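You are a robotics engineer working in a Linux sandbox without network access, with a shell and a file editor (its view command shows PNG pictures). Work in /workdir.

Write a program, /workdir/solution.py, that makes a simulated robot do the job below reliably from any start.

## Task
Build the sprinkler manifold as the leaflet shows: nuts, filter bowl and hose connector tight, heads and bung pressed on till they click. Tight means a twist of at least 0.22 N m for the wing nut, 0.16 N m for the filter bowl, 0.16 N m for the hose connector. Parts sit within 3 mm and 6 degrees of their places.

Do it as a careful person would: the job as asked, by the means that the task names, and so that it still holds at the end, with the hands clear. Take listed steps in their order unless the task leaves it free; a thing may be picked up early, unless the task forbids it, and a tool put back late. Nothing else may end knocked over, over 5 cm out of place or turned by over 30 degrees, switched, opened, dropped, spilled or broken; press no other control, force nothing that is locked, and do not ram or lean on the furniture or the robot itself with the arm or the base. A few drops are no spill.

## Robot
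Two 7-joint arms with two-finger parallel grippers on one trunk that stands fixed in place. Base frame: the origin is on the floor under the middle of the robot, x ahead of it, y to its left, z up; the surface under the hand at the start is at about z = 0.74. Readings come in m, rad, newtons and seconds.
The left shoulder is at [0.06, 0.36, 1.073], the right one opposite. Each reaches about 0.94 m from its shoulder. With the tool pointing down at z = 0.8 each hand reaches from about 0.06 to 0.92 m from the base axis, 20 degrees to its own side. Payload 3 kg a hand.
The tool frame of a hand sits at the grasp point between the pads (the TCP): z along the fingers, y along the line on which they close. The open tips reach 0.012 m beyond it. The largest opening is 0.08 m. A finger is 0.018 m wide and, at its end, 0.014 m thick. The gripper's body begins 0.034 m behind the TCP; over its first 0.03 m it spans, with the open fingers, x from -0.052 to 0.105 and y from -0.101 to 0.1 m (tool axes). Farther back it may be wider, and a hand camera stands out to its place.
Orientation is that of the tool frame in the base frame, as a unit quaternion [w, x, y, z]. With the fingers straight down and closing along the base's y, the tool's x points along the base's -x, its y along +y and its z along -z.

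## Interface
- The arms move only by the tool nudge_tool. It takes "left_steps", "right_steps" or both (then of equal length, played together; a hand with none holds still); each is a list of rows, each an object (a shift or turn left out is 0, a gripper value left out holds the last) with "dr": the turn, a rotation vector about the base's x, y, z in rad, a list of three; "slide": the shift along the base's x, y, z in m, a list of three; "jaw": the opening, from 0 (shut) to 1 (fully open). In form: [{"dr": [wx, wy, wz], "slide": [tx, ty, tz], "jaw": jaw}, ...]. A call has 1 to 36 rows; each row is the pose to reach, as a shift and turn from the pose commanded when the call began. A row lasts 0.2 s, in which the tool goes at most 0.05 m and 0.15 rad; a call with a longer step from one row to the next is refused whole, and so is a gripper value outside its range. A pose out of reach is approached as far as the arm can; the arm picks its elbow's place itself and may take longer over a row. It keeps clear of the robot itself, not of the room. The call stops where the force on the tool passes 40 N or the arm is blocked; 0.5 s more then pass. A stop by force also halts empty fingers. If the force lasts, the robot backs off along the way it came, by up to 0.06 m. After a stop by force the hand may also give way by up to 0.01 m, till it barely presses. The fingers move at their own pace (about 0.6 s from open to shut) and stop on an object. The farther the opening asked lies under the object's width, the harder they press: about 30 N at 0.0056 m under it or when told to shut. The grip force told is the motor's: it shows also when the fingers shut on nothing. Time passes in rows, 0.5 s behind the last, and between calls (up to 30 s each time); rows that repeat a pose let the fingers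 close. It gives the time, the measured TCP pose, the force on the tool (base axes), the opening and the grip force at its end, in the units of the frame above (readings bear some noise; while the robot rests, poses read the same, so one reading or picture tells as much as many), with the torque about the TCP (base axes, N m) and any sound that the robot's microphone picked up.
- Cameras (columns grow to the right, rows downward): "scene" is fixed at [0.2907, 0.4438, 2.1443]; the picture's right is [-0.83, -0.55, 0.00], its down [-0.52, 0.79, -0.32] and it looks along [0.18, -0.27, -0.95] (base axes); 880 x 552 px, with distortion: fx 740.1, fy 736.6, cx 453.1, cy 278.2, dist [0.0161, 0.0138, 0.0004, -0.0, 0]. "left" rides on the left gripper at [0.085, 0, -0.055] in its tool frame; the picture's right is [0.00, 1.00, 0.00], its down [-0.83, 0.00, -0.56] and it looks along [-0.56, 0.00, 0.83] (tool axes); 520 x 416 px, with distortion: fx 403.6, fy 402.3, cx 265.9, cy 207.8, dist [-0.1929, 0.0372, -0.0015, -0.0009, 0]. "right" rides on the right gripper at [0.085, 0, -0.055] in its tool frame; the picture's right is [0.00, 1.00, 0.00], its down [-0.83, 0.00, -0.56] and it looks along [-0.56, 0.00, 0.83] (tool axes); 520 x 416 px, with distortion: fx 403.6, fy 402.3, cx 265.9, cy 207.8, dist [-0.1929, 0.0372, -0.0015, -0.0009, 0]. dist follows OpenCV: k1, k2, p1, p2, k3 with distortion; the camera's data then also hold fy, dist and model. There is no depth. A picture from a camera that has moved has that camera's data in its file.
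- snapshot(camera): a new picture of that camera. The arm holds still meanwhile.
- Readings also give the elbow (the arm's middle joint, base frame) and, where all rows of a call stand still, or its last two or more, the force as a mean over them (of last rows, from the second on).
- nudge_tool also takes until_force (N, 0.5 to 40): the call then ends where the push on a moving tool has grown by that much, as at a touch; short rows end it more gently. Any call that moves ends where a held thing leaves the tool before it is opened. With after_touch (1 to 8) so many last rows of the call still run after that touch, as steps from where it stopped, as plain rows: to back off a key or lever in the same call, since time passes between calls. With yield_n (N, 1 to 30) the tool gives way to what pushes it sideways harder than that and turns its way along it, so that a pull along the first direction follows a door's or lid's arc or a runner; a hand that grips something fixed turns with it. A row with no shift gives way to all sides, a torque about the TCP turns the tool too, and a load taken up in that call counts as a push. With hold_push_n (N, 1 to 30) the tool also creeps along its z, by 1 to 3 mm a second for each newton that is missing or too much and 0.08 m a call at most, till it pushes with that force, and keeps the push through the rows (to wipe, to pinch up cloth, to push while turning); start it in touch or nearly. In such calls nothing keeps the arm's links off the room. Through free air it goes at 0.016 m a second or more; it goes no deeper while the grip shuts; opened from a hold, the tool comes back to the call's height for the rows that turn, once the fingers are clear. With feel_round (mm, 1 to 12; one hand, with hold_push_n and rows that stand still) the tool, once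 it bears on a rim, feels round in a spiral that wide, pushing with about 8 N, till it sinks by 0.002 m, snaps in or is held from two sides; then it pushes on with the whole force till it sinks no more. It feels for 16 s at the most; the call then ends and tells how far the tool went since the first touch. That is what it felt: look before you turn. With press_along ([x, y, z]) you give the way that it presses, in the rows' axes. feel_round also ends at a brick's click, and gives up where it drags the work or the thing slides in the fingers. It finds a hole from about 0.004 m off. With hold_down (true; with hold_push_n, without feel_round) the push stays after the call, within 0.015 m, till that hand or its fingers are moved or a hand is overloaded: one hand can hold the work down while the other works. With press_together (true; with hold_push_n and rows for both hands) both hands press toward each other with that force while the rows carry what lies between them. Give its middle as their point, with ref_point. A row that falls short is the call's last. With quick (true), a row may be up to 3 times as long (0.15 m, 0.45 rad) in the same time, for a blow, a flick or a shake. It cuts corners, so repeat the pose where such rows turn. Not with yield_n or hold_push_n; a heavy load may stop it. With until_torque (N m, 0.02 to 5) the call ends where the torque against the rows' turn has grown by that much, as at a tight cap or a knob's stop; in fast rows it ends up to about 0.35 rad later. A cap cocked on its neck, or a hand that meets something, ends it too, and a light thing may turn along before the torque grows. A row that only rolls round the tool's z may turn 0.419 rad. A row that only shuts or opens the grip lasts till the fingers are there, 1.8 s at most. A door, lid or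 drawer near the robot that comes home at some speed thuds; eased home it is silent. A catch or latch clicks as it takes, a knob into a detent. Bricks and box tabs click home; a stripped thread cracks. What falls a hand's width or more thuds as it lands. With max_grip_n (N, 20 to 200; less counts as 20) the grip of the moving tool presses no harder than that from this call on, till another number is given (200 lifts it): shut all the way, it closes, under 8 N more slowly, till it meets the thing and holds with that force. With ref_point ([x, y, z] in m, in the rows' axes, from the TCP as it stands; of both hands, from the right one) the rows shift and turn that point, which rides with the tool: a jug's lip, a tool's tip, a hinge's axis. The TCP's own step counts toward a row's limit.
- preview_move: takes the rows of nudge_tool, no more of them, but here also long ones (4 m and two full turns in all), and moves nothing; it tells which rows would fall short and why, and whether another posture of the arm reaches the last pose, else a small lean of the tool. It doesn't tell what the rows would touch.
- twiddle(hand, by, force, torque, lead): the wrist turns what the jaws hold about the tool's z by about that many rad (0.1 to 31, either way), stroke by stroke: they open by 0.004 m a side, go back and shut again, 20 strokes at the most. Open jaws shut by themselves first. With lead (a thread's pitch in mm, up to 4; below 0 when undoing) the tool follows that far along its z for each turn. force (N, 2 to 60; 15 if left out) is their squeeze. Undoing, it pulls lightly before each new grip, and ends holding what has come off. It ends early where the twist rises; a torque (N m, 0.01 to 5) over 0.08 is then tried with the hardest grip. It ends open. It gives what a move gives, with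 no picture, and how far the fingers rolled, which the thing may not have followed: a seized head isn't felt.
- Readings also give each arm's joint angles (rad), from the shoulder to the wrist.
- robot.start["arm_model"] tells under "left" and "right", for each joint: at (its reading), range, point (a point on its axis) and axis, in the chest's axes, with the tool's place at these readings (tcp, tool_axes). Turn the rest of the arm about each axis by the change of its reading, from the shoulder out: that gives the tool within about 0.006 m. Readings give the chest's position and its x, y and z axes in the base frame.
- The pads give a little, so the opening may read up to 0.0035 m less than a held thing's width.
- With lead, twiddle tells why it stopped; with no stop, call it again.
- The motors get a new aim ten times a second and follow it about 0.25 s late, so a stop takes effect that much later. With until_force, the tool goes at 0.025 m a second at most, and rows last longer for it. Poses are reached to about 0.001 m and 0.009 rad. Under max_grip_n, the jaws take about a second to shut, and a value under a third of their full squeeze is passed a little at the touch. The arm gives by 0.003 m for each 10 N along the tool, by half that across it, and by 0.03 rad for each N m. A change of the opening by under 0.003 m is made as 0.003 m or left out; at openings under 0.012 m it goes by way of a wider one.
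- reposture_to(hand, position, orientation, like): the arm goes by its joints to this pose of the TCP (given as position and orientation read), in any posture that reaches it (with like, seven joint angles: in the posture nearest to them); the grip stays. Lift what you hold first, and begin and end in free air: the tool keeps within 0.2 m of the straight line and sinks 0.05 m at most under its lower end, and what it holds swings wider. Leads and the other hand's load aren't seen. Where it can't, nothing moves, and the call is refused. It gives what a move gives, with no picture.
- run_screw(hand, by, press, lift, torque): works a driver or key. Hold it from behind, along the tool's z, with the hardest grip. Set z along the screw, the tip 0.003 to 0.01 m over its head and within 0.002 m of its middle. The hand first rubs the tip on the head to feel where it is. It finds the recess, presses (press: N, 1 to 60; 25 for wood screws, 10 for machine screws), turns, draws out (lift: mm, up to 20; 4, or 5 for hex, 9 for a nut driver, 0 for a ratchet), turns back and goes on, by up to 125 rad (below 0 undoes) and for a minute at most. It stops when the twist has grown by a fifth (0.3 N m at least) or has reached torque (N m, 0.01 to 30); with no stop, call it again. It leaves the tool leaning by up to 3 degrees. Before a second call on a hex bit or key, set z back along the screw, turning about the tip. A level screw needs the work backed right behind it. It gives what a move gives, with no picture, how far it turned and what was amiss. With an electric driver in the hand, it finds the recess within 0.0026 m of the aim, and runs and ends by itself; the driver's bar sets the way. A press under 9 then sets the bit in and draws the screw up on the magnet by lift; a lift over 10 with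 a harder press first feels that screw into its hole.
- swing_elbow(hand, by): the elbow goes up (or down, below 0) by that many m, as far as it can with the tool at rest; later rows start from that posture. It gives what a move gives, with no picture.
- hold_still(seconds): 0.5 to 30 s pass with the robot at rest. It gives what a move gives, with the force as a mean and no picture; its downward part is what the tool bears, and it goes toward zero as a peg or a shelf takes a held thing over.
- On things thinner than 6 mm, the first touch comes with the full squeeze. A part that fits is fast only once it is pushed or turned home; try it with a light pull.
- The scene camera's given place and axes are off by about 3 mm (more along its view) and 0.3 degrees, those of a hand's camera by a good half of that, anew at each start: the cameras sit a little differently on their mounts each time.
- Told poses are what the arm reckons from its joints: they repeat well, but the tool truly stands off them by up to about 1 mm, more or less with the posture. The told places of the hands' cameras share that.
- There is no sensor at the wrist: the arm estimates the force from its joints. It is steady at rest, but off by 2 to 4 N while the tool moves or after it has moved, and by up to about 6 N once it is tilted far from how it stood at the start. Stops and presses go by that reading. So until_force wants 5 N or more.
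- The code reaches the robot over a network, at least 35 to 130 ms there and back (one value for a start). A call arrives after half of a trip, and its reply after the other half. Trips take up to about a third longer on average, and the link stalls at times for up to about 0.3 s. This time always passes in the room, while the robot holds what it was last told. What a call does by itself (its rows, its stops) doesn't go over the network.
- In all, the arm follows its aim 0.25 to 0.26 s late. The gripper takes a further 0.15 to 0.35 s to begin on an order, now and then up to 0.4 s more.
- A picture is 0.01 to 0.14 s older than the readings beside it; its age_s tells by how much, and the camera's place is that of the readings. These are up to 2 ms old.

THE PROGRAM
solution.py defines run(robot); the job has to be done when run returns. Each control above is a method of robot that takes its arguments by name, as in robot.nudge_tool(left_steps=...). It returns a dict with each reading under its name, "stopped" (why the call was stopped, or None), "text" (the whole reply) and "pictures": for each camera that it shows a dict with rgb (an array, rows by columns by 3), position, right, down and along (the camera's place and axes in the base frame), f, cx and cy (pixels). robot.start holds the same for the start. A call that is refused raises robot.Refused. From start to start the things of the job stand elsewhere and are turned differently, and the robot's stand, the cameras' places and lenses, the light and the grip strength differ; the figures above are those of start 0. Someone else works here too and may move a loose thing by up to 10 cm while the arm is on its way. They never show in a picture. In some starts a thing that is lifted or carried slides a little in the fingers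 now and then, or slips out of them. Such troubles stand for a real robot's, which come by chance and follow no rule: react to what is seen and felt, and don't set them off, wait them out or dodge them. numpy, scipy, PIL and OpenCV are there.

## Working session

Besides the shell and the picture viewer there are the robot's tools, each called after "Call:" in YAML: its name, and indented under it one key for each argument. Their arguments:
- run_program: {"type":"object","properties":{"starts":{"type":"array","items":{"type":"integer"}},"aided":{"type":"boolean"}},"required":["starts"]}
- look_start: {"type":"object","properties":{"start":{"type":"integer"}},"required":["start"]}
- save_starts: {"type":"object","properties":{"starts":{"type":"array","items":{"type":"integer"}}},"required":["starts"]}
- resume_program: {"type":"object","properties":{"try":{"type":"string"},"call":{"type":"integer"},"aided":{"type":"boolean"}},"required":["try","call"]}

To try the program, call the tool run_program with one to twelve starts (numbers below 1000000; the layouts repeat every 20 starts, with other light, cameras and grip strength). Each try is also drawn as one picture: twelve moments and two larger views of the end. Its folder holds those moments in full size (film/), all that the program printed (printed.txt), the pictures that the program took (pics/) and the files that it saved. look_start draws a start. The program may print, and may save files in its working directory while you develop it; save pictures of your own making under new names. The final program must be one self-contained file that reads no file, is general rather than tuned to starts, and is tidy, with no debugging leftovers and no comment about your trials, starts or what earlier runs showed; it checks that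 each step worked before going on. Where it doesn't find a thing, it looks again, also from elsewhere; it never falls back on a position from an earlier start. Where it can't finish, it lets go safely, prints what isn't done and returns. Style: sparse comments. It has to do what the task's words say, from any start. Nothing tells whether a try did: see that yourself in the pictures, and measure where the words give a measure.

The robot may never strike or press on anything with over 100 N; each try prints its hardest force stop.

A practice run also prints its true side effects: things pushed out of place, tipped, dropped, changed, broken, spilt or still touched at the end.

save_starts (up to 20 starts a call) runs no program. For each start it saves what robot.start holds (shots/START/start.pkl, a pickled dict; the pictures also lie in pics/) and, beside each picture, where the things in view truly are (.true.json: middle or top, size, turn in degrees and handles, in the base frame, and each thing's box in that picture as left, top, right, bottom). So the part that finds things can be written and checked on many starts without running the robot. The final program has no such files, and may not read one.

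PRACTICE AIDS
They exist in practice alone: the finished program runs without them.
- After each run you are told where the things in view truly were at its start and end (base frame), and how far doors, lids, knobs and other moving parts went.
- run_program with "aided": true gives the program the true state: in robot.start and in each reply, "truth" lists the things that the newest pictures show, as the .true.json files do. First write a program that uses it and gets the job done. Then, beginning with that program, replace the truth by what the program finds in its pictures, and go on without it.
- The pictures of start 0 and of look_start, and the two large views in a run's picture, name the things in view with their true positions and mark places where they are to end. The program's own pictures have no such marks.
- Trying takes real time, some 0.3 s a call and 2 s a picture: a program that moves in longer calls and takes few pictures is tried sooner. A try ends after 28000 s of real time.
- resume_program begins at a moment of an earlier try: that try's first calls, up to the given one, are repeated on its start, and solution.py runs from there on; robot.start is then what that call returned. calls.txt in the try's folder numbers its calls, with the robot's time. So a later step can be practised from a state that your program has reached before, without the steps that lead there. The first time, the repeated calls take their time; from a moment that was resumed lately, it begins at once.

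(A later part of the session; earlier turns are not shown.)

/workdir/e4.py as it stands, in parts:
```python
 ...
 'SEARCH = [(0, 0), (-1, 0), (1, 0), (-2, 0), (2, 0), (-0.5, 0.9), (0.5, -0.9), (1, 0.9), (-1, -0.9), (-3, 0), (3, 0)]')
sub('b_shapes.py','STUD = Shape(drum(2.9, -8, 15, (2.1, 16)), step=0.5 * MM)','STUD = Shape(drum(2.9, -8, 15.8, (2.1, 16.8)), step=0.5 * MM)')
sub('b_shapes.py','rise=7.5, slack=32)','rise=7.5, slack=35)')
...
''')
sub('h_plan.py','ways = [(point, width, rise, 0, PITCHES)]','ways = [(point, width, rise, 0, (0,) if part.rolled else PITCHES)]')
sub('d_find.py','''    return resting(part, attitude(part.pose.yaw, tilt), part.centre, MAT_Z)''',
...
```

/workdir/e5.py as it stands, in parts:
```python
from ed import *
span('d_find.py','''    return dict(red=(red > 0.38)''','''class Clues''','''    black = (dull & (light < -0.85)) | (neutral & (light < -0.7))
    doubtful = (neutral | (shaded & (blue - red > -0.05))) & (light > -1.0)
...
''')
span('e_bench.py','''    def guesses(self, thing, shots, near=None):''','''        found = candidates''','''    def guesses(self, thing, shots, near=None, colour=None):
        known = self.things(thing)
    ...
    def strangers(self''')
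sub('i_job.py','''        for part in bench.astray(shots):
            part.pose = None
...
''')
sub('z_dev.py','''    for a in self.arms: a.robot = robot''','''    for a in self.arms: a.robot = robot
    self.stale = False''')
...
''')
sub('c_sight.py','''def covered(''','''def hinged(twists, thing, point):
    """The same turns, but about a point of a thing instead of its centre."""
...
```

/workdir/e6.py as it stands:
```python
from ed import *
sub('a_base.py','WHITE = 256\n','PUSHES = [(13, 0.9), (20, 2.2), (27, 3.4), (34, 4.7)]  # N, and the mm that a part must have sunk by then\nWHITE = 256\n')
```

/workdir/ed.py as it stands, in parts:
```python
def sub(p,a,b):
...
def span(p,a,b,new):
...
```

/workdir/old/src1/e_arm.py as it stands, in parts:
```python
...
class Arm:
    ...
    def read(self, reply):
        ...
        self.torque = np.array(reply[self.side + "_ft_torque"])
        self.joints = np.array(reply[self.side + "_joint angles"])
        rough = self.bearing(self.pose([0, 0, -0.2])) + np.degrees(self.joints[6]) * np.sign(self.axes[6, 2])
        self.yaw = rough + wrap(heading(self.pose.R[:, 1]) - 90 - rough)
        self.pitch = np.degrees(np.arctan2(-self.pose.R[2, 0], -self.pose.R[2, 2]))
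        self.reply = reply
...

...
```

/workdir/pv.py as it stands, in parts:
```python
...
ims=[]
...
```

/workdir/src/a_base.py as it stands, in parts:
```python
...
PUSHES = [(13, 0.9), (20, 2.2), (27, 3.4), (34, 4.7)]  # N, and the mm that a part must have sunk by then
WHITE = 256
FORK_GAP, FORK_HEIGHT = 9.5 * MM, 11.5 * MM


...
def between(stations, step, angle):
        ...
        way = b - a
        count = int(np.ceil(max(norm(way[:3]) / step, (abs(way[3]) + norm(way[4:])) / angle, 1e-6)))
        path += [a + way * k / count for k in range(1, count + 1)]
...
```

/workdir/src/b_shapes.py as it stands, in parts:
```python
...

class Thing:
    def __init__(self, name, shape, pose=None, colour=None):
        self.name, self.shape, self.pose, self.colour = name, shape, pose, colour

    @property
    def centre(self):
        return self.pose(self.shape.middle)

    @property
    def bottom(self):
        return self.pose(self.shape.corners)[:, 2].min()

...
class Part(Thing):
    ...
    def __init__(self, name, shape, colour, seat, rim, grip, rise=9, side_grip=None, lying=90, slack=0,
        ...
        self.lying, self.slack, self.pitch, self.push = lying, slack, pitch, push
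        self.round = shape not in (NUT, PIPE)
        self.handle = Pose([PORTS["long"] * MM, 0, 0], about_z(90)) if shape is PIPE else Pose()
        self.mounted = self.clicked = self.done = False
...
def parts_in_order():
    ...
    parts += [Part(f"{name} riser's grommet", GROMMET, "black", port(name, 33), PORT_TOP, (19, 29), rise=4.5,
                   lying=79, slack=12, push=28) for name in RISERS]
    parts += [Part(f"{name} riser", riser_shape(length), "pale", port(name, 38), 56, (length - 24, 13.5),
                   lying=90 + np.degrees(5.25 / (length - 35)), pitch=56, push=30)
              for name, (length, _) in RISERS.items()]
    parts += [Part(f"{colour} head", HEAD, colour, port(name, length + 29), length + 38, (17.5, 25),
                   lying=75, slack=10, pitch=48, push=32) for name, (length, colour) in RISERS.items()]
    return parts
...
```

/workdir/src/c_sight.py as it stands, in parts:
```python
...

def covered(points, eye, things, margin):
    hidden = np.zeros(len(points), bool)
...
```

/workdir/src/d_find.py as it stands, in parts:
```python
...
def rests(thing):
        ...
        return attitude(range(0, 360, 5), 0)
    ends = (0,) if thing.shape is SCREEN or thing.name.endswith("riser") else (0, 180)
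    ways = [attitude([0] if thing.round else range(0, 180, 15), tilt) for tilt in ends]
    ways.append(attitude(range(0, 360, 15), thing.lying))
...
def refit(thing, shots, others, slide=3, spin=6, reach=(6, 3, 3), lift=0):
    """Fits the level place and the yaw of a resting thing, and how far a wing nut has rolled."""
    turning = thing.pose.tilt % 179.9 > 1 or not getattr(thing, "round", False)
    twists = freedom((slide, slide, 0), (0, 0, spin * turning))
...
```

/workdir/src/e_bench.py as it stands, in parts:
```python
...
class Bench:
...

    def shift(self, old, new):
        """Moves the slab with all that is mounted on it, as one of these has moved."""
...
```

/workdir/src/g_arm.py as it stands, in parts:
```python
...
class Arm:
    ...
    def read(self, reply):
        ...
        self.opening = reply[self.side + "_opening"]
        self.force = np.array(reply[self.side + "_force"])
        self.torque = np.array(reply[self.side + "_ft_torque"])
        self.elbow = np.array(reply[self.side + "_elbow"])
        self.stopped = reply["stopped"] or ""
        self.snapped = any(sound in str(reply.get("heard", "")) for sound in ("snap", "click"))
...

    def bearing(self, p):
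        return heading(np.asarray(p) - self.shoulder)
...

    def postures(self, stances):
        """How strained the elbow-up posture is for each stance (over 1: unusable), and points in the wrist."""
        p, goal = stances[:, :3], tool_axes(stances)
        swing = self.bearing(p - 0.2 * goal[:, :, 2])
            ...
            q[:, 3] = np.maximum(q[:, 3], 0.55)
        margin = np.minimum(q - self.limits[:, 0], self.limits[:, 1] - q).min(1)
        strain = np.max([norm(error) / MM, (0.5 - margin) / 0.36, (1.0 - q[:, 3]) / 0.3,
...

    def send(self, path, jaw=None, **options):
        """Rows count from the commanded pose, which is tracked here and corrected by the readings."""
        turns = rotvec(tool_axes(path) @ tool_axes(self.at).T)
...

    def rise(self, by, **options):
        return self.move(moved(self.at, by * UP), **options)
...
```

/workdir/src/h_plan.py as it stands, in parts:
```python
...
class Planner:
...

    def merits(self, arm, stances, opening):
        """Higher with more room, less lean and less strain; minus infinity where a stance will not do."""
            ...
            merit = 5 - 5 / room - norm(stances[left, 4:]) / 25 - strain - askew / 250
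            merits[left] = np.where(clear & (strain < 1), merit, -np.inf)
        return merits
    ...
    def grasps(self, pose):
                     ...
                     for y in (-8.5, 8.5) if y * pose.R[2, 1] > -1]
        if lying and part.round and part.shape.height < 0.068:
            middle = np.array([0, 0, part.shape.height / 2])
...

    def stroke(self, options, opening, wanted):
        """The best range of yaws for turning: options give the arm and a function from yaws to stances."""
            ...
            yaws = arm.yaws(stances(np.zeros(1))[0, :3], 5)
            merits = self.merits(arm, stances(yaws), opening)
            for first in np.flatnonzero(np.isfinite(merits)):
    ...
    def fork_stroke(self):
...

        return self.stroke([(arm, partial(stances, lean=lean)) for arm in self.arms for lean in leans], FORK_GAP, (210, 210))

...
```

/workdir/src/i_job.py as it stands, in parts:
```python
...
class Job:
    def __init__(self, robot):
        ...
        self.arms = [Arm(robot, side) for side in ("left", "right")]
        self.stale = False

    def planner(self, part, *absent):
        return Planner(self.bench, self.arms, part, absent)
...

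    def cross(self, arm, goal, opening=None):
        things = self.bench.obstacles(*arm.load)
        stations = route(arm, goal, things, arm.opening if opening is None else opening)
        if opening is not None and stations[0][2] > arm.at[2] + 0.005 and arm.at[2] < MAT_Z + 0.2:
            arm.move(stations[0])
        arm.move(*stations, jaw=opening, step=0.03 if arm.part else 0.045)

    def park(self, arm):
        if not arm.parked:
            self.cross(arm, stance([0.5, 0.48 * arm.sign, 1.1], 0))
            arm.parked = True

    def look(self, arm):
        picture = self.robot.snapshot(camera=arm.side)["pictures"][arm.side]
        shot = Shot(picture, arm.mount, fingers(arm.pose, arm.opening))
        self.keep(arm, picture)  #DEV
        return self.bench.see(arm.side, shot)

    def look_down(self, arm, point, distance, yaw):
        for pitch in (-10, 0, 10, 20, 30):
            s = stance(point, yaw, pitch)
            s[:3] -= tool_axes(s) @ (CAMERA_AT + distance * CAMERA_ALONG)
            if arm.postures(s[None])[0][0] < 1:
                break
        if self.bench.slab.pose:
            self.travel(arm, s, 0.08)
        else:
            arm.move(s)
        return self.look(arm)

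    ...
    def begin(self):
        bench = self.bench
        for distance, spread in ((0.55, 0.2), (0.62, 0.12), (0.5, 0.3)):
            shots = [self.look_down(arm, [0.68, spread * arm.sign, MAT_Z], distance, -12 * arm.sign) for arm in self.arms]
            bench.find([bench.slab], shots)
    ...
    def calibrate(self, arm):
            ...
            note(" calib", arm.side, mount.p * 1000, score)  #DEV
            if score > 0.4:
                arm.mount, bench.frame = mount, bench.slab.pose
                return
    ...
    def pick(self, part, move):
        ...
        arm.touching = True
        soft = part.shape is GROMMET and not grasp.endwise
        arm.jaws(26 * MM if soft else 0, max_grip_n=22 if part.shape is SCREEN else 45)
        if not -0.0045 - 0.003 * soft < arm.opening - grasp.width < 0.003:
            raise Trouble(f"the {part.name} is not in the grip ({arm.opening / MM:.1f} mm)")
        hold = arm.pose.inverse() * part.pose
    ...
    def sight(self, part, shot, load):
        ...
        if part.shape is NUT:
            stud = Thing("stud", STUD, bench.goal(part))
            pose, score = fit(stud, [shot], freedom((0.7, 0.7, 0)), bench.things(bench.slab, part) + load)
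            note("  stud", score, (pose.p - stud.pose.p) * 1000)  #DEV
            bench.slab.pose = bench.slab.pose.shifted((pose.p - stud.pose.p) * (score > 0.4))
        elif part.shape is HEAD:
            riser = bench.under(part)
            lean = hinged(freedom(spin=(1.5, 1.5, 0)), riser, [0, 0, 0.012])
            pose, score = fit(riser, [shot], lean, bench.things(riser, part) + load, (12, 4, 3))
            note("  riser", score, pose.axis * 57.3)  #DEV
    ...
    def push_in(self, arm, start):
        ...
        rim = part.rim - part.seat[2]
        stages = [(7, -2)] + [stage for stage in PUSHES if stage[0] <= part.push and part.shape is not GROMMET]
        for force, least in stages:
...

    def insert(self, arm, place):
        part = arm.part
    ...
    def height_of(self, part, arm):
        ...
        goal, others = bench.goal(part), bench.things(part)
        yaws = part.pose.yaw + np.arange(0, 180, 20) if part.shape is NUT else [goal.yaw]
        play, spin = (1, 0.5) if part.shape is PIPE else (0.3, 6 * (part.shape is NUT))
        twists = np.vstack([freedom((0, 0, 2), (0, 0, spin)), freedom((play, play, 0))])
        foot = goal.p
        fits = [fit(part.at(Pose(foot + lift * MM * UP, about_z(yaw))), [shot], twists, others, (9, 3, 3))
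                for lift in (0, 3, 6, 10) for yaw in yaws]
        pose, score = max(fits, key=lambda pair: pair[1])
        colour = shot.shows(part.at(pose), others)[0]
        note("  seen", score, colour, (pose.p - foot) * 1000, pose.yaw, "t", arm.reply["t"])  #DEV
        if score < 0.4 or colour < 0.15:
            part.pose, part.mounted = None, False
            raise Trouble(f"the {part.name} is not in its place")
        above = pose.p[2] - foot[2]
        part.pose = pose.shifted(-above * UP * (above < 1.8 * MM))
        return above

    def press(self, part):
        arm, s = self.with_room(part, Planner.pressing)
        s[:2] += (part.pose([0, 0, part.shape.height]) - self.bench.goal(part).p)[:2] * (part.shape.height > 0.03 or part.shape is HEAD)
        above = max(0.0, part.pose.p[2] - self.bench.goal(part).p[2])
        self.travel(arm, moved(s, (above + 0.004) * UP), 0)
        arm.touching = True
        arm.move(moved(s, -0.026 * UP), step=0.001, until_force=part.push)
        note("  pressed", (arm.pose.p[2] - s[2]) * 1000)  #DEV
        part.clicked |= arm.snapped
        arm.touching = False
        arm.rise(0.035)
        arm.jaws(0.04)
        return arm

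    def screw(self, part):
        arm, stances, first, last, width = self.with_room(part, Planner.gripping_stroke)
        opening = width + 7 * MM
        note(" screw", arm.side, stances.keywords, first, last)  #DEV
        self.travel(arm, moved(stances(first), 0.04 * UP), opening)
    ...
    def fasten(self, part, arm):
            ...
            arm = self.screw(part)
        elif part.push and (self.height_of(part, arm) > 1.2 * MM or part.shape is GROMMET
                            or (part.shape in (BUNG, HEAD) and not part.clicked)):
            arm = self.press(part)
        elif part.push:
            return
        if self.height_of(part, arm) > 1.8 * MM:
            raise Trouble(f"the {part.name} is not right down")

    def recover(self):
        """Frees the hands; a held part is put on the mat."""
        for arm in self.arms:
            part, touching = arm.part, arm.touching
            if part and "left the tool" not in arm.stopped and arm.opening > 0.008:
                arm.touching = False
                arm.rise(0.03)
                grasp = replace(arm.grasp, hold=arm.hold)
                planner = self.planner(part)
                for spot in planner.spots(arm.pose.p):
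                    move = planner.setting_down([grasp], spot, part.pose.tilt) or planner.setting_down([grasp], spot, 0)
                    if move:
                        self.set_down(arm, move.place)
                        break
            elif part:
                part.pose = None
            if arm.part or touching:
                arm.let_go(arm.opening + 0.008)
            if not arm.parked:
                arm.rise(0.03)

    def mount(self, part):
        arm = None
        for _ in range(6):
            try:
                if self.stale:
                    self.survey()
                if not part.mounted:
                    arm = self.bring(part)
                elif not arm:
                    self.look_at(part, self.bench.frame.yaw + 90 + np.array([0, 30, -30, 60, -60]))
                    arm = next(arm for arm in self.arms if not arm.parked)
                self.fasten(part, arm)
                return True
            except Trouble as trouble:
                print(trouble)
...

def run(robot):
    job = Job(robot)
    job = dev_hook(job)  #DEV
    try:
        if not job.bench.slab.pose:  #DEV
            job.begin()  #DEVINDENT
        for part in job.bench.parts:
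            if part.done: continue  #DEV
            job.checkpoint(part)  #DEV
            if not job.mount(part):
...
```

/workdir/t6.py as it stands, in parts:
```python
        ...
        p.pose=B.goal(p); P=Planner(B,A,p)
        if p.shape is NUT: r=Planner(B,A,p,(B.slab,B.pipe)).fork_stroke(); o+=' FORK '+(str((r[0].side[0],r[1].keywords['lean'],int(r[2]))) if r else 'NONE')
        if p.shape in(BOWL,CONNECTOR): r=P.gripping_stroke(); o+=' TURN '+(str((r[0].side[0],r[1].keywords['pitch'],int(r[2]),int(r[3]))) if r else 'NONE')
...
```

```bash
cd /workdir && cat > e7.py <<'EOF'
from ed import *
# arm
sub('g_arm.py','''        self.force = np.array(reply[self.side + "_force"])
        self.torque = np.array(reply[self.side + "_ft_torque"])
        self.elbow = np.array(reply[self.side + "_elbow"])
''','''        self.joints = np.array(reply[self.side + "_joint angles"])
        self.force = np.array(reply[self.side + "_force"])  #DEV
        self.torque = np.array(reply[self.side + "_ft_torque"])  #DEV
''')
sub('g_arm.py','''    def bearing(self, p):''','''    @property
    def contorted(self):
        """Whether the elbow has drifted sideways or the wrist has flipped."""
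        return abs(self.joints[2]) > 0.6 or self.joints[5] < 0.1

    def bearing(self, p):''')
span('g_arm.py','''        """Rows count from''','''    def rise(''','''        """Runs one call and returns the rest of the path, if it was cut short.

        Rows count from the commanded pose, which is tracked here and corrected by the readings.
        """
        turns = rotvec(tool_axes(path) @ tool_axes(self.at).T)
        rows = [{"slide": (s[:3] - self.at[:3]).tolist(), "dr": dr.tolist()} for s, dr in zip(path, turns)]
        if jaw is not None:
            rows[0]["jaw"] = float(np.clip(jaw / 0.08, 0, 1))
        self.parked = False
        self.read(self.robot.nudge_tool(**{self.side + "_steps": rows}, **options))
        away = norm(path[:, :3] - self.pose.p) + np.abs(wrap(path[:, 3] - stance_of(self.pose, 0)[3])) * 2 * MM
        measured = stance_of(self.pose, path[away.argmin(), 3] if self.stopped else path[-1, 3])
        error = measured - path[-1]
        if not self.stopped and not self.touching and (norm(error[:3]) > 0.008 or norm(error[3:]) > 4):
            self.stopped = FELL_SHORT
        if self.stopped:
            self.at, self.doubt = measured, 1.0
        else:
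            share = 0 if self.touching else self.doubt / (self.doubt + 1)
            self.at, self.doubt = path[-1] + share * error, self.doubt * (1 - share) + 0.03
        if SLIPPED in self.stopped and self.part:
            raise Trouble(f"the {self.part.name} slipped out of the hand")
        return path[away.argmin():]

    def move(self, *stations, jaw=None, step=0.03, angle=7.5, **options):
        """Goes through the stations; returns whether a touch or a twist that was asked for stopped it."""
        path, repeats = between([self.at, *stations], step, angle), 0
        while len(path):
            rest, path = self.send(path[:36], jaw, **options), path[36:]
            if "asked" in self.stopped or ("force" in self.stopped and "until_force" in options):
                return True
            nearly = self.stopped == FELL_SHORT and len(between([self.at, rest[-1]], 0.005, 3)) < 6
            if self.stopped: note("  STOP", self.stopped[:90], self.at, rest[-1], self.joints)  #DEV
            if (nearly or SLIPPED in self.stopped) and repeats < 2:
                path, repeats = between([self.at, *rest, *path], step, angle), repeats + 1
            elif self.stopped:
                raise Trouble(f"the {self.side} arm was stopped: {self.stopped}")
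        return False

    def reposture(self, s):
        x, y, z, w = Rotation.from_matrix(tool_axes(s)).as_quat().tolist()
        like = self.solve(s[None])[0][0].tolist()
        self.read(self.robot.reposture_to(hand=self.side, position=s[:3].tolist(), orientation=[w, x, y, z], like=like))
        self.at, self.doubt = stance_of(self.pose, s[3]), 1.0

''')
sub('g_arm.py','''    def postures(self, stances):
        """How strained the elbow-up posture is for each stance (over 1: unusable), and points in the wrist."""
''','''    def solve(self, stances):
        """Elbow-up joint angles for each stance, the error that is left, and the joints' places and axes."""
''')
span('g_arm.py','''        margin = np.minimum(q''','''    def send''','''        return q, norm(error), points, axes

    def postures(self, stances):
        """How strained the arm is in each stance (over 1: too much), and points in its wrist."""
        q, error, points, axes = self.solve(stances)
        margin = np.minimum(q - self.limits[:, 0], self.limits[:, 1] - q).min(1)
        strain = np.max([error / MM, (0.5 - margin) / 0.36, (1.0 - q[:, 3]) / 0.3,
                         (0.75 - q[:, 5]) / 0.4, (np.abs(q[:, 4]) - 1.0) / 0.6], axis=0)
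        flange, wrist, sideways = stances[:, :3] - 0.2 * tool_axes(stances)[:, :, 2], points[:, 5], 0.05 * axes[:, 5]
        return strain, np.stack([flange, wrist + sideways, wrist - sideways, 0.7 * wrist + 0.3 * points[:, 3]], 1)

''')
sub('a_base.py','''WHITE = 256
''','''WHITE = 256
SLIPPED, FELL_SHORT = "left the tool", "it fell short"
''')
sub('a_base.py','''(abs(way[3]) + norm(way[4:])) / angle, 1e-6)))''','''(abs(way[3]) + norm(way[4:])) / angle, 0.1) - 1e-6))''')
# planner
sub('h_plan.py','def merits(self, arm, stances, opening):','def merits(self, arm, stances, opening, most_strain=1.0):')
sub('h_plan.py','clear & (strain < 1), merit','clear & (strain < most_strain), merit')
sub('h_plan.py','self.merits(arm, stances(yaws), opening)','self.merits(arm, stances(yaws), opening, most_strain)')
sub('h_plan.py','def stroke(self, options, opening, wanted):','def stroke(self, options, opening, wanted, most_strain=1.0):')
sub('h_plan.py','''        return self.stroke([(arm, partial(stances, lean=lean)) for arm in self.arms for lean in leans], FORK_GAP, (210, 210))''',
'''        options = [(arm, partial(stances, lean=lean)) for arm in self.arms for lean in leans]
        return self.stroke(options, FORK_GAP, (210, 210)) or self.stroke(options, FORK_GAP, (210, 210), 1.2)''')
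sub('h_plan.py','if lying and part.round and part.shape.height < 0.068:','if lying and part.shape in (SCREEN, CONNECTOR, BUNG, HEAD):')
# job
span('i_job.py','    def cross(','    def look(','''    def cross(self, arm, goal, opening=None):
        if arm.contorted:
            self.untwist(arm)
        self.follow(arm, goal, opening)

    def follow(self, arm, goal, opening=None):
        things = self.bench.obstacles(*arm.load)
        stations = route(arm, goal, things, arm.opening if opening is None else opening)
        if opening is not None and stations[0][2] > arm.at[2] + 0.005 and arm.at[2] < MAT_Z + 0.2:
            arm.move(stations[0])
        arm.move(*stations, jaw=opening, step=0.03 if arm.part else 0.045)

    def untwist(self, arm):
        """Takes an arm up into free air and brings its elbow back on top."""
        aloft = stance([0.62, 0.3 * arm.sign, 1.12], 0)
        note("  untwist", arm.side, arm.joints)  #DEV
        try:
            self.follow(arm, aloft)
        except Trouble:
            if arm.stopped != FELL_SHORT or arm.at[2] < aloft[2] - 0.08:
                raise
        arm.reposture(aloft)

    def park(self, arm):
        if not arm.parked:
            self.cross(arm, stance([0.6, 0.6 * arm.sign, 1.1], 0))
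            arm.parked = True

''')
span('i_job.py','        soft = part.shape is GROMMET and','            raise Trouble(f"the {part.name} is not in the grip (','''        soft = part.shape is GROMMET
        arm.jaws(SQUASHED * soft, max_grip_n=21 if soft or part.shape is SCREEN else 45)
        if not -0.0045 - 0.012 * soft < arm.opening - grasp.width < 0.003:
''')
sub('a_base.py','''WHITE = 256
''','''WHITE = 256
SQUASHED = 0 * MM
''')
span('i_job.py','        stages = [(7, -2)]','    def insert','''        stages = [(7, -2)] + [stage for stage in PUSHES if stage[0] <= part.push]
        for force, least in stages:
            arm.move(moved(start, -(rim + 0.01 + force * GIVE) * UP), step=0.001, until_force=force)
            sunk = self.bench.goal(part).p[2] + rim - (arm.pose * arm.hold).p[2]
            note("  push", force, "%.1f/%.0f" % (sunk * 1000, rim * 1000), (arm.pose.p - start[:3])[:2] * 1000)  #DEV
            if arm.snapped or sunk < least * MM or (sunk > rim - 0.5 * MM and not part.clicks):
                break
        return sunk > (4 if len(stages) > 1 or part.shape is NUT else 2.5) * MM or part.shape is BOWL

''')
sub('a_base.py','''WHITE = 256
''','''GIVE = 0.6 * MM  # of the arm and the pads together, for each newton
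WHITE = 256
''')
sub('b_shapes.py','''        self.round = shape not in (NUT, PIPE)
''','''        self.round, self.clicks = shape not in (NUT, PIPE), shape in (BUNG, HEAD)
        self.is_riser = name.endswith("riser")
''')
sub('b_shapes.py','''class Thing:
''','''class Thing:
    round = is_riser = False

''')
import re
for f in ('d_find.py','e_bench.py'):
    s=open('src/'+f).read()
    s=s.replace('.name.endswith("riser")','.is_riser').replace('getattr(thing, "round", False)','thing.round'); open('src/'+f,'w').write(s)
sub('b_shapes.py','pitch=48, push=32','pitch=48, push=34')
sub('b_shapes.py','slack=12, push=28','slack=12, push=27')
sub('b_shapes.py','pitch=56, push=30','pitch=56, push=34')
span('i_job.py','        yaws = part.pose.yaw + np.arange','    def screw(','''        yaws = part.pose.yaw + np.arange(0, 180, 20) if part.shape is NUT else [goal.yaw]
        play, spin = (1, 0.5) if part.shape is PIPE else (0.3, 6 * (part.shape is NUT))
        twists = np.vstack([freedom((0, 0, 2), (0, 0, spin)), leaning(part.at(goal)), freedom((play, play, 0))])
        fits = [fit(part.at(Pose(goal.p + lift * MM * UP, about_z(yaw))), [shot], twists, others, (9, 3, 3))
                for lift in (0, 3, 6, 10) for yaw in yaws]
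        pose, score = max(fits, key=lambda pair: pair[1])
        colour = shot.shows(part.at(pose), others)[0]
        note("  seen", score, colour, (pose.p - goal.p) * 1000, pose.yaw, "t", arm.reply["t"])  #DEV
        if score < 0.4 or colour < 0.15 or (part is bench.pipe and not bench.on_studs(shot)):
            part.pose, part.mounted, self.stale = None, False, True
            raise Trouble(f"the {part.name} is not in its place")
        above = pose.p[2] - goal.p[2]
        part.pose = pose.shifted(-above * UP * (above < 1.8 * MM))
        return above

    def press(self, part):
        """Presses a part home with the finger tips, no harder than it takes."""
        arm, s = self.with_room(part, Planner.pressing)
        off = part.pose([0, 0, part.shape.height]) - self.bench.goal(part)([0, 0, part.shape.height])
        s[:2] += off[:2]
        self.travel(arm, moved(s, (max(0, off[2]) + 0.004) * UP), 0)
        arm.touching = True
        for force, _ in PUSHES[part.clicks:]:
            arm.move(moved(s, -(0.004 + force * GIVE) * UP), step=0.001, until_force=force)
            note("  pressed", force, (arm.pose.p[2] - s[2]) * 1000)  #DEV
            if arm.snapped or (arm.pose.p[2] < s[2] + 0.7 * MM and not part.clicks):
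                break
        part.clicked |= arm.snapped
        arm.touching = False
        arm.rise(0.035)
        arm.jaws(0.04)
        return arm

''')
sub('c_sight.py','''def covered(''','''def leaning(thing):
    """The ways in which a riser can lean in its grommet."""
    return hinged(freedom(spin=np.array([1.5, 1.5, 0]) * thing.is_riser), thing, [0, 0, 0.012])


def covered(''')
sub('i_job.py','''            lean = hinged(freedom(spin=(1.5, 1.5, 0)), riser, [0, 0, 0.012])
''','')
sub('i_job.py','fit(riser, [shot], lean,','fit(riser, [shot], leaning(riser),')
sub('i_job.py','''            stud = Thing("stud", STUD, bench.goal(part))
            pose, score = fit(stud, [shot], freedom((0.7, 0.7, 0)), bench.things(bench.slab, part) + load)
            note("  stud", score, (pose.p - stud.pose.p) * 1000)  #DEV
            bench.slab.pose = bench.slab.pose.shifted((pose.p - stud.pose.p) * (score > 0.4))
''','''            off, score = bench.stud(part, shot, load)
            note("  stud", score, off * 1000)  #DEV
            bench.slab.pose = bench.slab.pose.shifted(off * (score > 0.4))
''')
sub('e_bench.py','''    def shift(self''','''    def stud(self, nut, shot, load=()):
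        """How far a nut's stud is seen from where it is thought to be, and how well it is seen."""
        stud = Thing("stud", STUD, self.goal(nut))
        pose, score = fit(stud, [shot], freedom((0.7, 0.7, 0)), [*self.things(self.slab, *load), *load])
        return pose.p - stud.pose.p, score

    def on_studs(self, shot):
        return max(self.stud(part, shot)[1] for part in self.parts if part.shape is NUT) > 0.5

    def shift(self''')
span('i_job.py','        elif part.push and (self.height_of','def run(','''        elif part.push:
            for _ in range(2):
                if self.height_of(part, arm) < 1.3 * MM and part.clicked >= part.clicks:
                    return
                arm = self.press(part)
        if self.height_of(part, arm) > 1.8 * MM:
            raise Trouble(f"the {part.name} is not right down")

    # ---- mishaps

    def put_aside(self, arm):
        arm.touching = False
        arm.rise(0.03)
        grasp, planner = replace(arm.grasp, hold=arm.hold), self.planner(arm.part)
        for spot in planner.spots(arm.pose.p):
            move = planner.setting_down([grasp], spot, 0) or planner.setting_down([grasp], spot, arm.part.pose.tilt)
            if move:
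                return self.set_down(arm, move.place)
        return self.set_down(arm, arm.grasp.stance)

    def recover(self):
        """Frees the hands; a part that has slipped out over its seat may have fallen into it."""
        for arm in self.arms:
            part = arm.part
            if part and SLIPPED not in arm.stopped and arm.opening > 0.008:
                self.put_aside(arm)
            elif part:
                goal = self.bench.goal(part)
                part.mounted = bool(norm(((arm.pose * arm.hold).p - goal.p)[:2]) < 0.008)
                part.pose, self.stale = goal if part.mounted else None, not part.mounted
            if arm.part or arm.touching:
                arm.let_go(max(arm.opening, arm.grasp.width if arm.part else 0) + 0.008)
            if not arm.parked and arm.at[2] < MAT_Z + 0.22:
                arm.rise(0.03)

    def attempt(self, step, tries):
        """Repeats a step till it works, with the hands freed in between."""
        for _ in range(tries):
            try:
                if self.troubled:
                    self.troubled = False
                    self.recover()
                step()
                return True
            except (Trouble, self.robot.Refused) as trouble:
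                print(trouble)
                note("!!", trouble, "call", self.robot.n)  #DEV
                self.troubled = any(arm.part or arm.touching or arm.stopped != FELL_SHORT for arm in self.arms if not arm.parked)
        return False

    def mount(self, part):
        if self.stale:
            self.survey()
        if part.mounted:
            self.look_at(part, self.bench.frame.yaw + 90 + np.array([0, 30, -30, 60, -60]))
            arm = next(arm for arm in self.arms if not arm.parked)
        else:
            arm = self.bring(part)
        self.fasten(part, arm)
        part.done = True

    def build(self):
        if self.bench.slab.pose or self.attempt(self.begin, 2):  #DEVLINE if self.attempt(self.begin, 2):
            for part in self.bench.parts:
                if part.done: continue  #DEV
                self.checkpoint(part)  #DEV
                if not self.attempt(partial(self.mount, part), 8):
                    break
        for arm in self.arms:
            self.attempt(partial(self.park, arm), 3)


''')
span('i_job.py','def run(',None,'''def run(robot):
    job = Job(robot)
    job = dev_hook(job)  #DEV
    job.build()
    note("END", job.robot.n, max(a.reply["t"] for a in job.arms))  #DEV
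    undone = [part.name for part in job.bench.parts if not part.done]
    if undone:
        print("Not done:", ", ".join(undone))
''')
sub('i_job.py','''        self.stale = False

    def planner''','''        self.stale = self.troubled = False

    def planner''')
sub('z_dev.py','self.stale = False','self.stale = self.troubled = False')
sub('i_job.py','if score > 0.4:\n                arm.mount','if score > 0.52:\n                arm.mount')
sub('i_job.py','''        bench = self.bench
        for distance, spread in''','''        bench = self.bench
        bench.slab.pose = bench.pipe.pose = None
        for distance, spread in''')
EOF
python3 e7.py && sed -i "s/sed -E 's\/^    (.\*)  #DEVINDENT\$\/\\\\1\/'/sed -E 's\/^( *).*#DEVLINE (.*)\$\/\\\\1\\\\2\/'/" build.sh && cat build.sh && grep -h "calib" runs/03[789]*/log.txt | awk '{print $NF}' | sort | tr '\n' ' '; grep -h -o "stopped in row[^;]*" runs/03*/printed.txt runs/02*/printed.txt | sed -E 's/[0-9.]+/N/g' | sort | uniq -c
```

```text
#!/bin/bash
# ./build.sh [final] ; cfg.json: {"resume": path, "stop": part name}
cd /workdir
if [ "$1" == final ]; then cat src/[a-y]_*.py | grep -v '#DEV$' | sed -E 's/^( *).*#DEVLINE (.*)$/\1\2/' > solution.py
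else cat src/*.py > solution.py; echo "${1:-{\}}" > cfg.json; fi
python3 -c "compile(open('solution.py').read(),'s','exec')"
0.42 0.49 0.63 0.64 0.66 0.66 0.66 0.66 0.67 0.67 0.67 0.67 0.68 0.68 0.68 0.68 0.69 0.69 0.69 0.69 0.69 0.69 0.69 0.7 0.7 0.7 0.71 0.71 0.71 0.71 0.71 0.71 0.72 0.72 0.72 0.72 0.72 0.72 0.73 0.73 0.73 0.74       1 stopped in row N (left hand):
      2 stopped in row N (left hand): 
     11 stopped in row N (left hand): the held thing left the tool
      2 stopped in row N (right hand): the force on the tool passed its limit at N N (the readings are from after the stop)
     12 stopped in row N (right hand): the held thing left the tool
```

```bash
cd /workdir && cat > e7.py <<'EOF'
from ed import *
sub('i_job.py','self.troubled = any(arm.part or arm.touching or arm.stopped != FELL_SHORT for arm in self.arms if not arm.parked)','self.troubled = True')
sub('i_job.py','if not arm.parked and arm.at[2] < MAT_Z + 0.22:','if arm.at[2] < MAT_Z + 0.22 and arm.stopped != FELL_SHORT:')
sub('i_job.py','''        print("Not done:", ", ".join(undone))
''','''        print("Not done:", ", ".join(undone))
    for part in job.bench.parts:
        if part.done and part.clicks and not part.clicked:
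            print(f"The {part.name} is pressed down, but no click was heard.")
''')
EOF
python3 e7.py && cat > x6.py <<'EOF'
import traceback
T0=time.time(); LIMIT=CFG.get('minutes',24)*60
_ga=Counted.__getattr__
class Over(BaseException): pass
def _limited(self,name):
    if time.time()-T0>LIMIT: note('TIME',self.n); raise SystemExit
    return _ga(self,name)
Counted.__getattr__=_limited
def experiment(job):
    B=job.bench; n=int(os.getcwd().split('start')[-1])
    exec(CFG.get('vary',''),globals(),{'n':n,'G':globals()})
    job.attempt(job.begin,2)
    first=CFG.get('first',{}).get(str(n),1)
    for p in [B.pipe]+B.parts[first:]:
        job.checkpoint(p)
        try: job.attempt(partial(job.mount,p),6)
        except Exception: note('!!CRASH',traceback.format_exc()[-700:]); job.troubled=True
        if not p.done: note('!!FAILED',p.name)
    note('wall',round((time.time()-T0)/60,1))
EOF
sed -i 's/Planner(B,A,p,(B.slab,B.pipe))/Planner(B,A,p,(B.slab,B.pipe))/' t6.py && ./py t6.py 3,19 | cut -c1-900 && ./build.sh final && python3 -m pyflakes solution.py; ./build.sh '{"exp":"x6.py","minutes":14,"first":{"100":7,"101":7,"102":7},"vary":"G[\"SQUASHED\"]=(0,0.02,0.0225)[n%3]"}'
```

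```text
3 [ 0.65 -0.01] 23s left wing nut: l -20/-38>-120/28 m4.8 @-121,-151 t24 FORK ('r', 10, 155) | right wing nut: l 101/-20>-90/35 m2.9 @-262,99 t35 FORK ('l', 19, 50) | filter bowl: l 42/-10>-5/-10 m3.1 @-60,-111LYING r 175/-38>120/48 m3.6 @180,-174 t3 TURN ('r', 0, 110, -40) | hose connector: l 47/-51>-120/36 m4.7 @-119,-152 t3 TURN ('r', 0, 110, 50)
19 [0.67 0.04] 18s left wing nut: l -73/-42>-150/24 m3.9 @-61,-150 t24 FORK ('r', 10, 160) | right wing nut: r 254/0>150/-55 m2.7 @-121,-177 t35 FORK ('l', 19, 50) | filter bowl: r 217/-30>120/52 m3.3 @61,-151 t8 TURN ('l', 0, 55, -95) | hose connector: l -94/41>-90/-46 m4.6 @-120,-151 t3 TURN ('l', 10, -50, -135)
python3.13: No module named pyflakes
```

Call:
run_program:
  starts: [100,101,102]

```text
start 100: the program ran to its end; ended at 439 s after 192 calls; force stops 0; side effects: none; picture: runs/040_start100/film.png
truly, at the start (base frame, m): manifold pipe middle [0.53, 0.013, 0.775], turned -96.0 degrees; rubber grommet middle [0.487, -0.171, 0.763], turned 161.0 degrees; long riser middle [0.679, -0.3, 0.818], turned -96.0 degrees; rubber grommet middle [0.53, -0.242, 0.763], turned -159.0 degrees; short riser middle [0.745, -0.403, 0.762], turned 50.0 degrees; medium riser middle [0.686, -0.24, 0.808], turned -96.0 degrees; filter screen middle [0.518, 0.237, 0.779], turned 4.0 degrees; wing nut middle [0.564, 0.304, 0.759], turned -125.0 degrees; wing nut middle [0.555, 0.368, 0.759], turned -53.0 degrees; red sprinkler head middle [0.598, -0.25, 0.765], turned -165.0 degrees; green sprinkler head middle [0.541, -0.177, 0.765], turned 154.0 degrees; blue sprinkler head middle [0.584, -0.091, 0.765], turned -14.0 degrees; filter bowl middle [0.687, 0.37, 0.773], turned -179.0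 degrees; hose connector middle [0.754, 0.35, 0.768], turned 78.0 degrees; flushing bung middle [0.842, 0.352, 0.765], turned 54.0 degrees; riser block middle [0.679, -0.3, 0.764], turned -96.0 degrees
truly, at the end (base frame, m): manifold pipe middle [0.664, -0.003, 0.8], turned -97.0 degrees; rubber grommet middle [0.665, -0.093, 0.821], turned 158.0 degrees; long riser middle [0.679, -0.3, 0.818], turned -96.0 degrees; rubber grommet middle [0.673, -0.038, 0.821], turned -143.0 degrees; short riser middle [0.674, -0.038, 0.854], turned 44.0 degrees; rubber grommet middle [0.68, 0.015, 0.821], turned -52.0 degrees; medium riser middle [0.667, -0.093, 0.864], turned -109.0 degrees; filter screen middle [0.518, 0.237, 0.779], turned 4.0 degrees; red sprinkler head middle [0.598, -0.25, 0.765], turned -165.0 degrees; green sprinkler head middle [0.541, -0.177, 0.765], turned 154.0 degrees; blue sprinkler head middle [0.584, -0.091, 0.765], turned -14.0 degrees; hose connector middle [0.754, 0.35, 0.768], turned 78.0 degrees; flushing bung middle [0.842, 0.352, 0.765], turned 54.0 degrees; riser block middle [0.679, -0.3, 0.764], turned -96.0 degrees; mounting slab middle [0.677, -0.003, 0.775], turned -96.0 degrees; manifold work board middle [0.767, -0.013, 0.746], turned -96.0 degrees

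start 101: the program ran to its end; ended at 454 s after 192 calls; force stops 1, the hardest at 41 N; side effects: herb line riser2 is still touched; picture: runs/040_start101/film.png
truly, at the start (base frame, m): manifold pipe middle [0.636, 0.055, 0.775], turned -95.0 degrees; rubber grommet middle [0.635, -0.311, 0.763], turned 27.0 degrees; long riser middle [0.794, -0.252, 0.818], turned -95.0 degrees; rubber grommet middle [0.721, -0.339, 0.763], turned 71.0 degrees; short riser middle [0.653, -0.361, 0.792], turned -56.0 degrees; rubber grommet middle [0.589, -0.358, 0.763], turned -22.0 degrees; medium riser middle [0.798, -0.193, 0.808], turned -95.0 degrees; filter screen middle [0.698, 0.373, 0.779], turned -52.0 degrees; wing nut middle [0.708, 0.322, 0.759], turned 70.0 degrees; wing nut middle [0.852, 0.427, 0.759], turned 63.0 degrees; red sprinkler head middle [0.571, -0.157, 0.765], turned 77.0 degrees; green sprinkler head middle [0.571, -0.235, 0.765], turned 148.0 degrees; blue sprinkler head middle [0.569, -0.294, 0.765], turned 141.0 degrees; filter bowl middle [0.811, 0.358, 0.773], turned -37.0 degrees; hose connector middle [0.788, 0.299, 0.768], turned -2.0 degrees; flushing bung middle [0.634, 0.248, 0.765], turned 3.0 degrees
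truly, at the end (base frame, m): manifold pipe middle [0.77, 0.044, 0.8], turned -95.0 degrees; rubber grommet middle [0.775, -0.046, 0.821], turned -19.0 degrees; long riser middle [0.793, -0.252, 0.818], turned -94.0 degrees; rubber grommet middle [0.78, 0.009, 0.821], turned -129.0 degrees; short riser middle [0.78, 0.009, 0.854], turned -163.0 degrees; rubber grommet middle [0.785, 0.063, 0.821], turned -131.0 degrees; medium riser middle [0.776, -0.045, 0.864], turned -106.0 degrees; wing nut middle [0.852, 0.427, 0.759], turned 63.0 degrees; filter bowl middle [0.811, 0.358, 0.773], turned -37.0 degrees; mounting slab middle [0.783, 0.045, 0.775], turned -95.0 degrees; manifold work board middle [0.873, 0.037, 0.746], turned -95.0 degrees; riser block middle [0.793, -0.252, 0.764], turned -94.0 degrees; manifold leaflet middle [1.056, 0.022, 0.885], turned -95.0 degrees
the short riser's grommet slipped out of the hand

start 102: the program ran to its end; ended at 462 s after 201 calls; force stops 0; side effects: none; picture: runs/040_start102/film.png
truly, at the start (base frame, m): manifold pipe middle [0.477, 0.055, 0.775], turned 93.0 degrees; rubber grommet middle [0.561, -0.08, 0.763], turned 93.0 degrees; long riser middle [0.704, -0.175, 0.818], turned -85.0 degrees; rubber grommet middle [0.702, -0.297, 0.763], turned -38.0 degrees; short riser middle [0.653, -0.174, 0.792], turned 69.0 degrees; rubber grommet middle [0.504, -0.322, 0.763], turned -56.0 degrees; medium riser middle [0.699, -0.115, 0.808], turned -85.0 degrees; filter screen middle [0.444, 0.311, 0.779], turned 134.0 degrees; wing nut middle [0.55, 0.09, 0.759], turned -51.0 degrees; wing nut middle [0.551, 0.377, 0.759], turned -63.0 degrees; red sprinkler head middle [0.624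, -0.315, 0.765], turned -86.0 degrees; green sprinkler head middle [0.55, -0.272, 0.765], turned 177.0 degrees; blue sprinkler head middle [0.604, -0.123, 0.765], turned -85.0 degrees; filter bowl middle [0.726, 0.503, 0.773], turned 41.0 degrees; hose connector middle [0.621, 0.368, 0.768], turned -128.0 degrees; flushing bung middle [0.535, 0.472, 0.765], turned 100.0 degrees
truly, at the end (base frame, m): manifold pipe middle [0.63, 0.113, 0.8], turned -85.0 degrees; rubber grommet middle [0.646, 0.08, 0.821], turned 85.0 degrees; long riser middle [0.642, 0.135, 0.874], turned -57.0 degrees; rubber grommet middle [0.651, 0.026, 0.821], turned -82.0 degrees; short riser middle [0.646, 0.08, 0.854], turned -80.0 degrees; rubber grommet middle [0.642, 0.134, 0.821], turned -131.0 degrees; medium riser middle [0.651, 0.026, 0.864], turned -102.0 degrees; filter screen middle [0.444, 0.311, 0.779], turned 134.0 degrees; wing nut middle [0.55, 0.09, 0.759], turned -51.0 degrees; wing nut middle [0.551, 0.377, 0.759], turned -63.0 degrees; red sprinkler head middle [0.624, -0.315, 0.765], turned -86.0 degrees; green sprinkler head middle [0.55, -0.272, 0.765], turned 177.0 degrees; filter bowl middle [0.726, 0.503, 0.773], turned 41.0 degrees; hose connector middle [0.621, 0.368, 0.768], turned -128.0 degrees; flushing bung middle [0.535, 0.472, 0.765], turned 100.0 degrees; riser block middle [0.704, -0.175, 0.764], turned -85.0 degrees
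```

```bash
cd /workdir && for s in 102 100 101; do echo "--- $s"; X='strangers|inspect|hover|survey|move' python3 lg.py 040_$s '== short grommet' | cut -c1-110 | sed -E 's/^ push/;/; s/^ pressed/;P/' | tr '\n' ' ' | sed 's/==/\n/g'; echo; done; ./py pv.py "short riser's grommet" 90 ro 040_102:57,59 040_100:57,59
```

```text
--- 102

 short grommet call 47 t 126.0 cpu 33 [59] picked 0.72 17.2 [0.1 -0.0 0.5 ] [61] hold 0.71 [0.2 0.1 0.1] 0.71 [0.6 0.1 -0] 0.22 [1. 0.7] ; 7 8.0/13 [0.8 -0.3] ; 13 14.3/13 [0.4 -0.2] [68] seen 0.87 0.85 [0.0 0.0 0.1] 4.77 t 168.8 
 medium grommet call 68 t 168.8 cpu 36  untwist right [0.4 0.1 -0.9 1.8 0.1 1.1 -0.5] [81] picked 0.68 17.6 [-0.5 -0.0 0.3] [83] hold 0.66 [0.3 0.2 0.2] 0.68 [0.6 0.2 0.2] 0.4 [1. 0.7]  track 0.67 [0.1 1.0 -0.1] 0.08 ; 7 3.8/13 [0.5 0.4] ; 13 5.5/13 [0.9 0.3] ; 20 8.2/13 [1.1 -0] ; 27 14.2/13 [0.8 1] [92] seen 0.85 0.8 [-0.1 0.2 0.6 ] 4.83 t 223.1 
 long grommet call 92 t 223.1 cpu 38  untwist right [0.7 0.1 -0.6 2.4 0.3 0.7 0.3] [106] picked 0.81 17.8 [0.1 0.0 0.9] [108] hold 0.71 [0.0 0.0 0] 0.71 [0.1 0.0 0] 0.19 [1. 0.7]  track 0.62 [0.2 -1.2 0.2 ] -0.05 ; 7 5.9/13 [0.2 0.3] ; 13 13.9/13 [0.3 0.5] [115] seen 0.78 0.82 [0.3 -0.3 -0.5] 4.91 t 272.9 
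 short riser call 115 t 272.9 cpu 39  untwist left [-0.2 0.6 0.6 1.8 -0.2 0.8 -1.8]  astray blue head [np.float64(0.0),np.float64(0.0)] [123][125] untwist right [0.3 0.1 -0.8 1.8 0.1 1.1 -0.5 ] [130][132] refind slab 0.54 []  astray blue head [np.float64(0.0),np.float64(0.0)] [138] picked 0.0 13.8 [-0.2 0. -0.1 ] [140] hold 0.64 [0.1 -0.1 0.1] 0.64 [-0.2 -0.0 0.4] -0.24 [0.9 0.7]  track 0.65 [-0.0 1.3 -0.2] -0.0 ; 7 4.5/18 [0.5 0.1] ; 13 18.9/18 [0.4 0.3] [147] seen 0.75 0.91 [0.1 -0.0 0.2 ] 4.87 t 347.4 
 medium riser call 147 t 347.4 cpu 46  untwist right [0.8 0.5 -0.6 1.5 0.4 1.3 0.6] [160] picked 0.74 13.8 [0.6 -0.0 -0] [162] hold 0.69 [-0.1 -0.2 -0] 0.69 [-0.5 -0.2 0.2] -0.01 [0.9 0.7] ; 7 2.9/18 [0.3 0.3] ; 13 5.3/18 [0.6 0.5] ; 20 8.5/18 [1.8 0.4] ; 27 18.6/18 [3.1 -0.1] [171] seen 0.74 0.93 [-0.0 0.1 0.7] 4.26 t 396.2 
 long riser call 171 t 396.2 cpu 48 [182] picked 0.74 13.0 [0.2 -0.3 -0] [184] hold 0.69 [0.0 0.6 0] 0.69 [-0.4 0.5 0.5] -0.0 [0.9 0.7] ; 7 3.5/18 [0.0 -0] ; 13 5.7/18 [0.6 0.2] ; 20 18.7/18 [0.7 0.3] [192] seen 0.64 0.96 [0.1 -0.1 0.7] 4.38 t 437.3 
 green head call 192 t 437.3 cpu 49 TIME 201  
--- 100

 short grommet call 47 t 119.7 cpu 33 [59] picked 0.63 21.1 [0.2 0.0 0.2] [61] hold 0.61 [-0.0 -0.0 -0] 0.62 [0.7 -0.0 -0.6] -0.06 [1. 0.8] ; 7 3.2/13 [0.8 -0.5] ; 13 10.8/13 [0.2 0.1] ; 20 14.5/13 [0.3 0.1] [69] seen 0.85 0.98 [-0.0 -0.0 7.7] -6.55 t 167.2 ;P 13 5.4 ;P 20 4.9 ;P 27 -1.7 [77] track 0.64 [-1.1 0.3 -0.1] 0.19  seen 0.83 0.84 [-0.1 0.0 1.1] -6.36 t 193.4 
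 medium grommet call 77 t 193.4 cpu 37 [88] picked 0.67 21.4 [-0.0 0.0 0.3] [90] hold 0.62 [0.1 -0.1 0] 0.62 [0.8 -0.1 -0.4] 0.04 [0.9 0.8] ; 7 5.7/13 [0.2 -0.5] ; 13 14.4/13 [0.4 0] [97] seen 0.88 0.83 [0.0 0.1 -0.1] -6.55 t 234.5 
 long grommet call 97 t 234.5 cpu 39 [108] picked 0.79 21.4 [0. -0.1 0.5] [110] hold 0.76 [0.4 -0.3 0.2] 0.76 [0.6 -0.3 0.2] 0.25 [0.9 0.8] ; 7 3.1/13 [0.4 -0.4] ; 13 11.5/13 [0.8 -0.2] ; 20 14.7/13 [0.6 -0.1] [118] seen 0.68 0.96 [0.1 -0.2 7.4] -6.53 t 274.0 ;P 13 6.01 ;P 20 5.41 ;P 27 -0.39 [126] seen 0.87 0.84 [-0.2 -0.1 1] -6.65 t 293.5 
 short riser call 126 t 293.5 cpu 41 [137] picked 0.46 12.4 [-0.0 -0.2 -0.3]  set down True -0.14 [153] picked 0.58 12.7 [0.6 0.0 0.4 ] [155] hold 0.66 [-0.2 -0.3 -0.1] 0.7 [-1.2 -0.2 0.3] -1.77 [0.2 0.7] ; 7 1.3/18 [0.6 0.5 ] ; 13 4.6/18 [0.6 0.4 ] ; 20 18.5/18 [0.4 0.9 ] [163] track 0.73 [0.3 -1. 0.1] -0.15  seen 0.76 0.55 [0.0 -0.0 -0.8] -6.87 t 377.8 
 medium riser call 163 t 377.8 cpu 44  untwist left [-0.1 1.0 0.8 1.3 0.2 1.1 -1.8] [176] picked 0.72 13.9 [0.0 -0.2 -0.3] [178] hold 0.69 [0.0 0.0 0] 0.69 [-0.2 0.0 0] -0.31 [0.9 0.8]  track 0.68 [-1.7 0.1 -0.3] 0.34 ; 7 3.2/18 [0.5 -0.4] ; 13 4.9/18 [0.3 0] ; 20 8.0/18 [0.6 0] ; 27 18.7/18 [1.9 0.7] [187] seen 0.71 0.99 [-0.0 -0.2 0.3] -7.17 t 431.3 
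 long riser call 187 t 431.3 cpu 46 TIME 192  
--- 101

 short grommet call 46 t 114.2 cpu 34 [58] picked 0.76 23.5 [-0.4 0.3 -0.2] !! the short grommet slipped out of the hand call 59 [63][65][68][70] refind slab 0.56 [] [82] picked 0.54 23.2 [-0.4 0.3 0.5 ] [84] hold 0.54 [0.1 -0.0 0] 0.55 [0.6 -0.0 -0.4] -0.62 [1. 0.7]  track 0.64 [1.0 -0.7 0.2] 0.29 ; 7 8.6/13 [0.5 0] ; 13 14.6/13 [0.7 0.1] [91] seen 0.74 0.84 [0.0 0.2 9.2] -4.61 t 212.3 ;P 13 7.78 ;P 20 4.08 ;P 27 1.08 ;P 34 -0.52 [100] track 0.67 [1.0 1.4 -0] 0.09  seen 0.86 0.83 [-0.0 0. 0] -4.52 t 241.9 
 medium grommet call 100 t 241.9 cpu 43 [110] picked 0.77 23.2 [-0.1 0.2 0.2] [112] hold 0.72 [-0.1 0.0 -0.1] 0.72 [0.0 0. -0.4] -0.09 [1. 0.8] ; 7 6.8/13 [-0.1 0.3] ; 13 14.2/13 [0.2 0.3] [119] seen 0.81 1.0 [-0.1 0.1 8.4] -4.54 t 277.2 ;P 13 6.67 ;P 20 3.17 ;P 27 -0.43 [127] seen 0.89 0.83 [-0.0 -0.0 -0. ] -4.3 t 297.2 
 long grommet call 127 t 297.2 cpu 46 [137] picked 0.74 23.5 [-0.0 0.2 0.1] [139] hold 0.7 [0.2 0.1 0.1] 0.7 [0.5 0.1 -0. ] 0.17 [1. 0.8] ; 7 11.8/13 [0.9 0.4] ; 13 14.4/13 [0.6 0.1] [146] seen 0.69 1.0 [0.2 -0.0 9.5] -4.45 t 340.3 ;P 13 7.14 ;P 20 4.64 ;P 27 -1.96 [154] track 0.62 [-1.2 -0.3 -0] -0.38  seen 0.87 0.84 [-0.2 -0.2 0.4] -4.83 t 367.3 
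 short riser call 154 t 367.3 cpu 48 [165] picked 0.59 13.7 [0.2 0.1 -0.4] [167] hold 0.75 [0.1 0.2 0.1] 0.76 [-0.2 0.2 0.3] -0.52 [0.9 0.8 ] ; 7 5.8/18 [0.3 0.3 ] ; 13 18.9/18 [0.4 0.2 ] [174] seen 0.77 0.91 [0.0 0.0 -0] -4.8 t 415.8 
 medium riser call 174 t 415.8 cpu 49 [185] picked 0.69 13.7 [-0.0 0.3 -0. ] [187] hold 0.63 [0.1 0.0 0] 0.63 [-0.2 -0.0 0.3] -0.25 [0.9 0.8] ; 7 4.7/18 [0.8 0] ; 13 6.3/18 [0.7 -0.3] ; 20 19.2/18 [1.3 0.2] TIME 192  Traceback (most recent call last):
  File "/workdir/rp.py", line 32, in <module>
    B,A,arm,shot=world(R[k])
                       ~^^^
KeyError: 57
Traceback (most recent call last):
  File "/workdir/pv.py", line 8, in <module>
    subprocess.run(['./py','rp.py',r if '_' not in r else r.replace('_','_start'),k,*sys.argv[1:4]],check=True); ims.append(cv2.imread('v/a.png'))
    ~~~~~~~~~~~~~~^^^^^^^^^^^^^^^^^^^^^^^^^^^^^^^^^^^^^^^^^^^^^^^^^^^^^^^^^^^^^^^^^^^^^^^^^^^^^^^^^^^^^^^^^^^^^
subprocess.CalledProcessError: Command '['./py', 'rp.py', '040_start102', '57', "short riser's grommet", '90', 'ro']' returned non-zero exit status 1.
```

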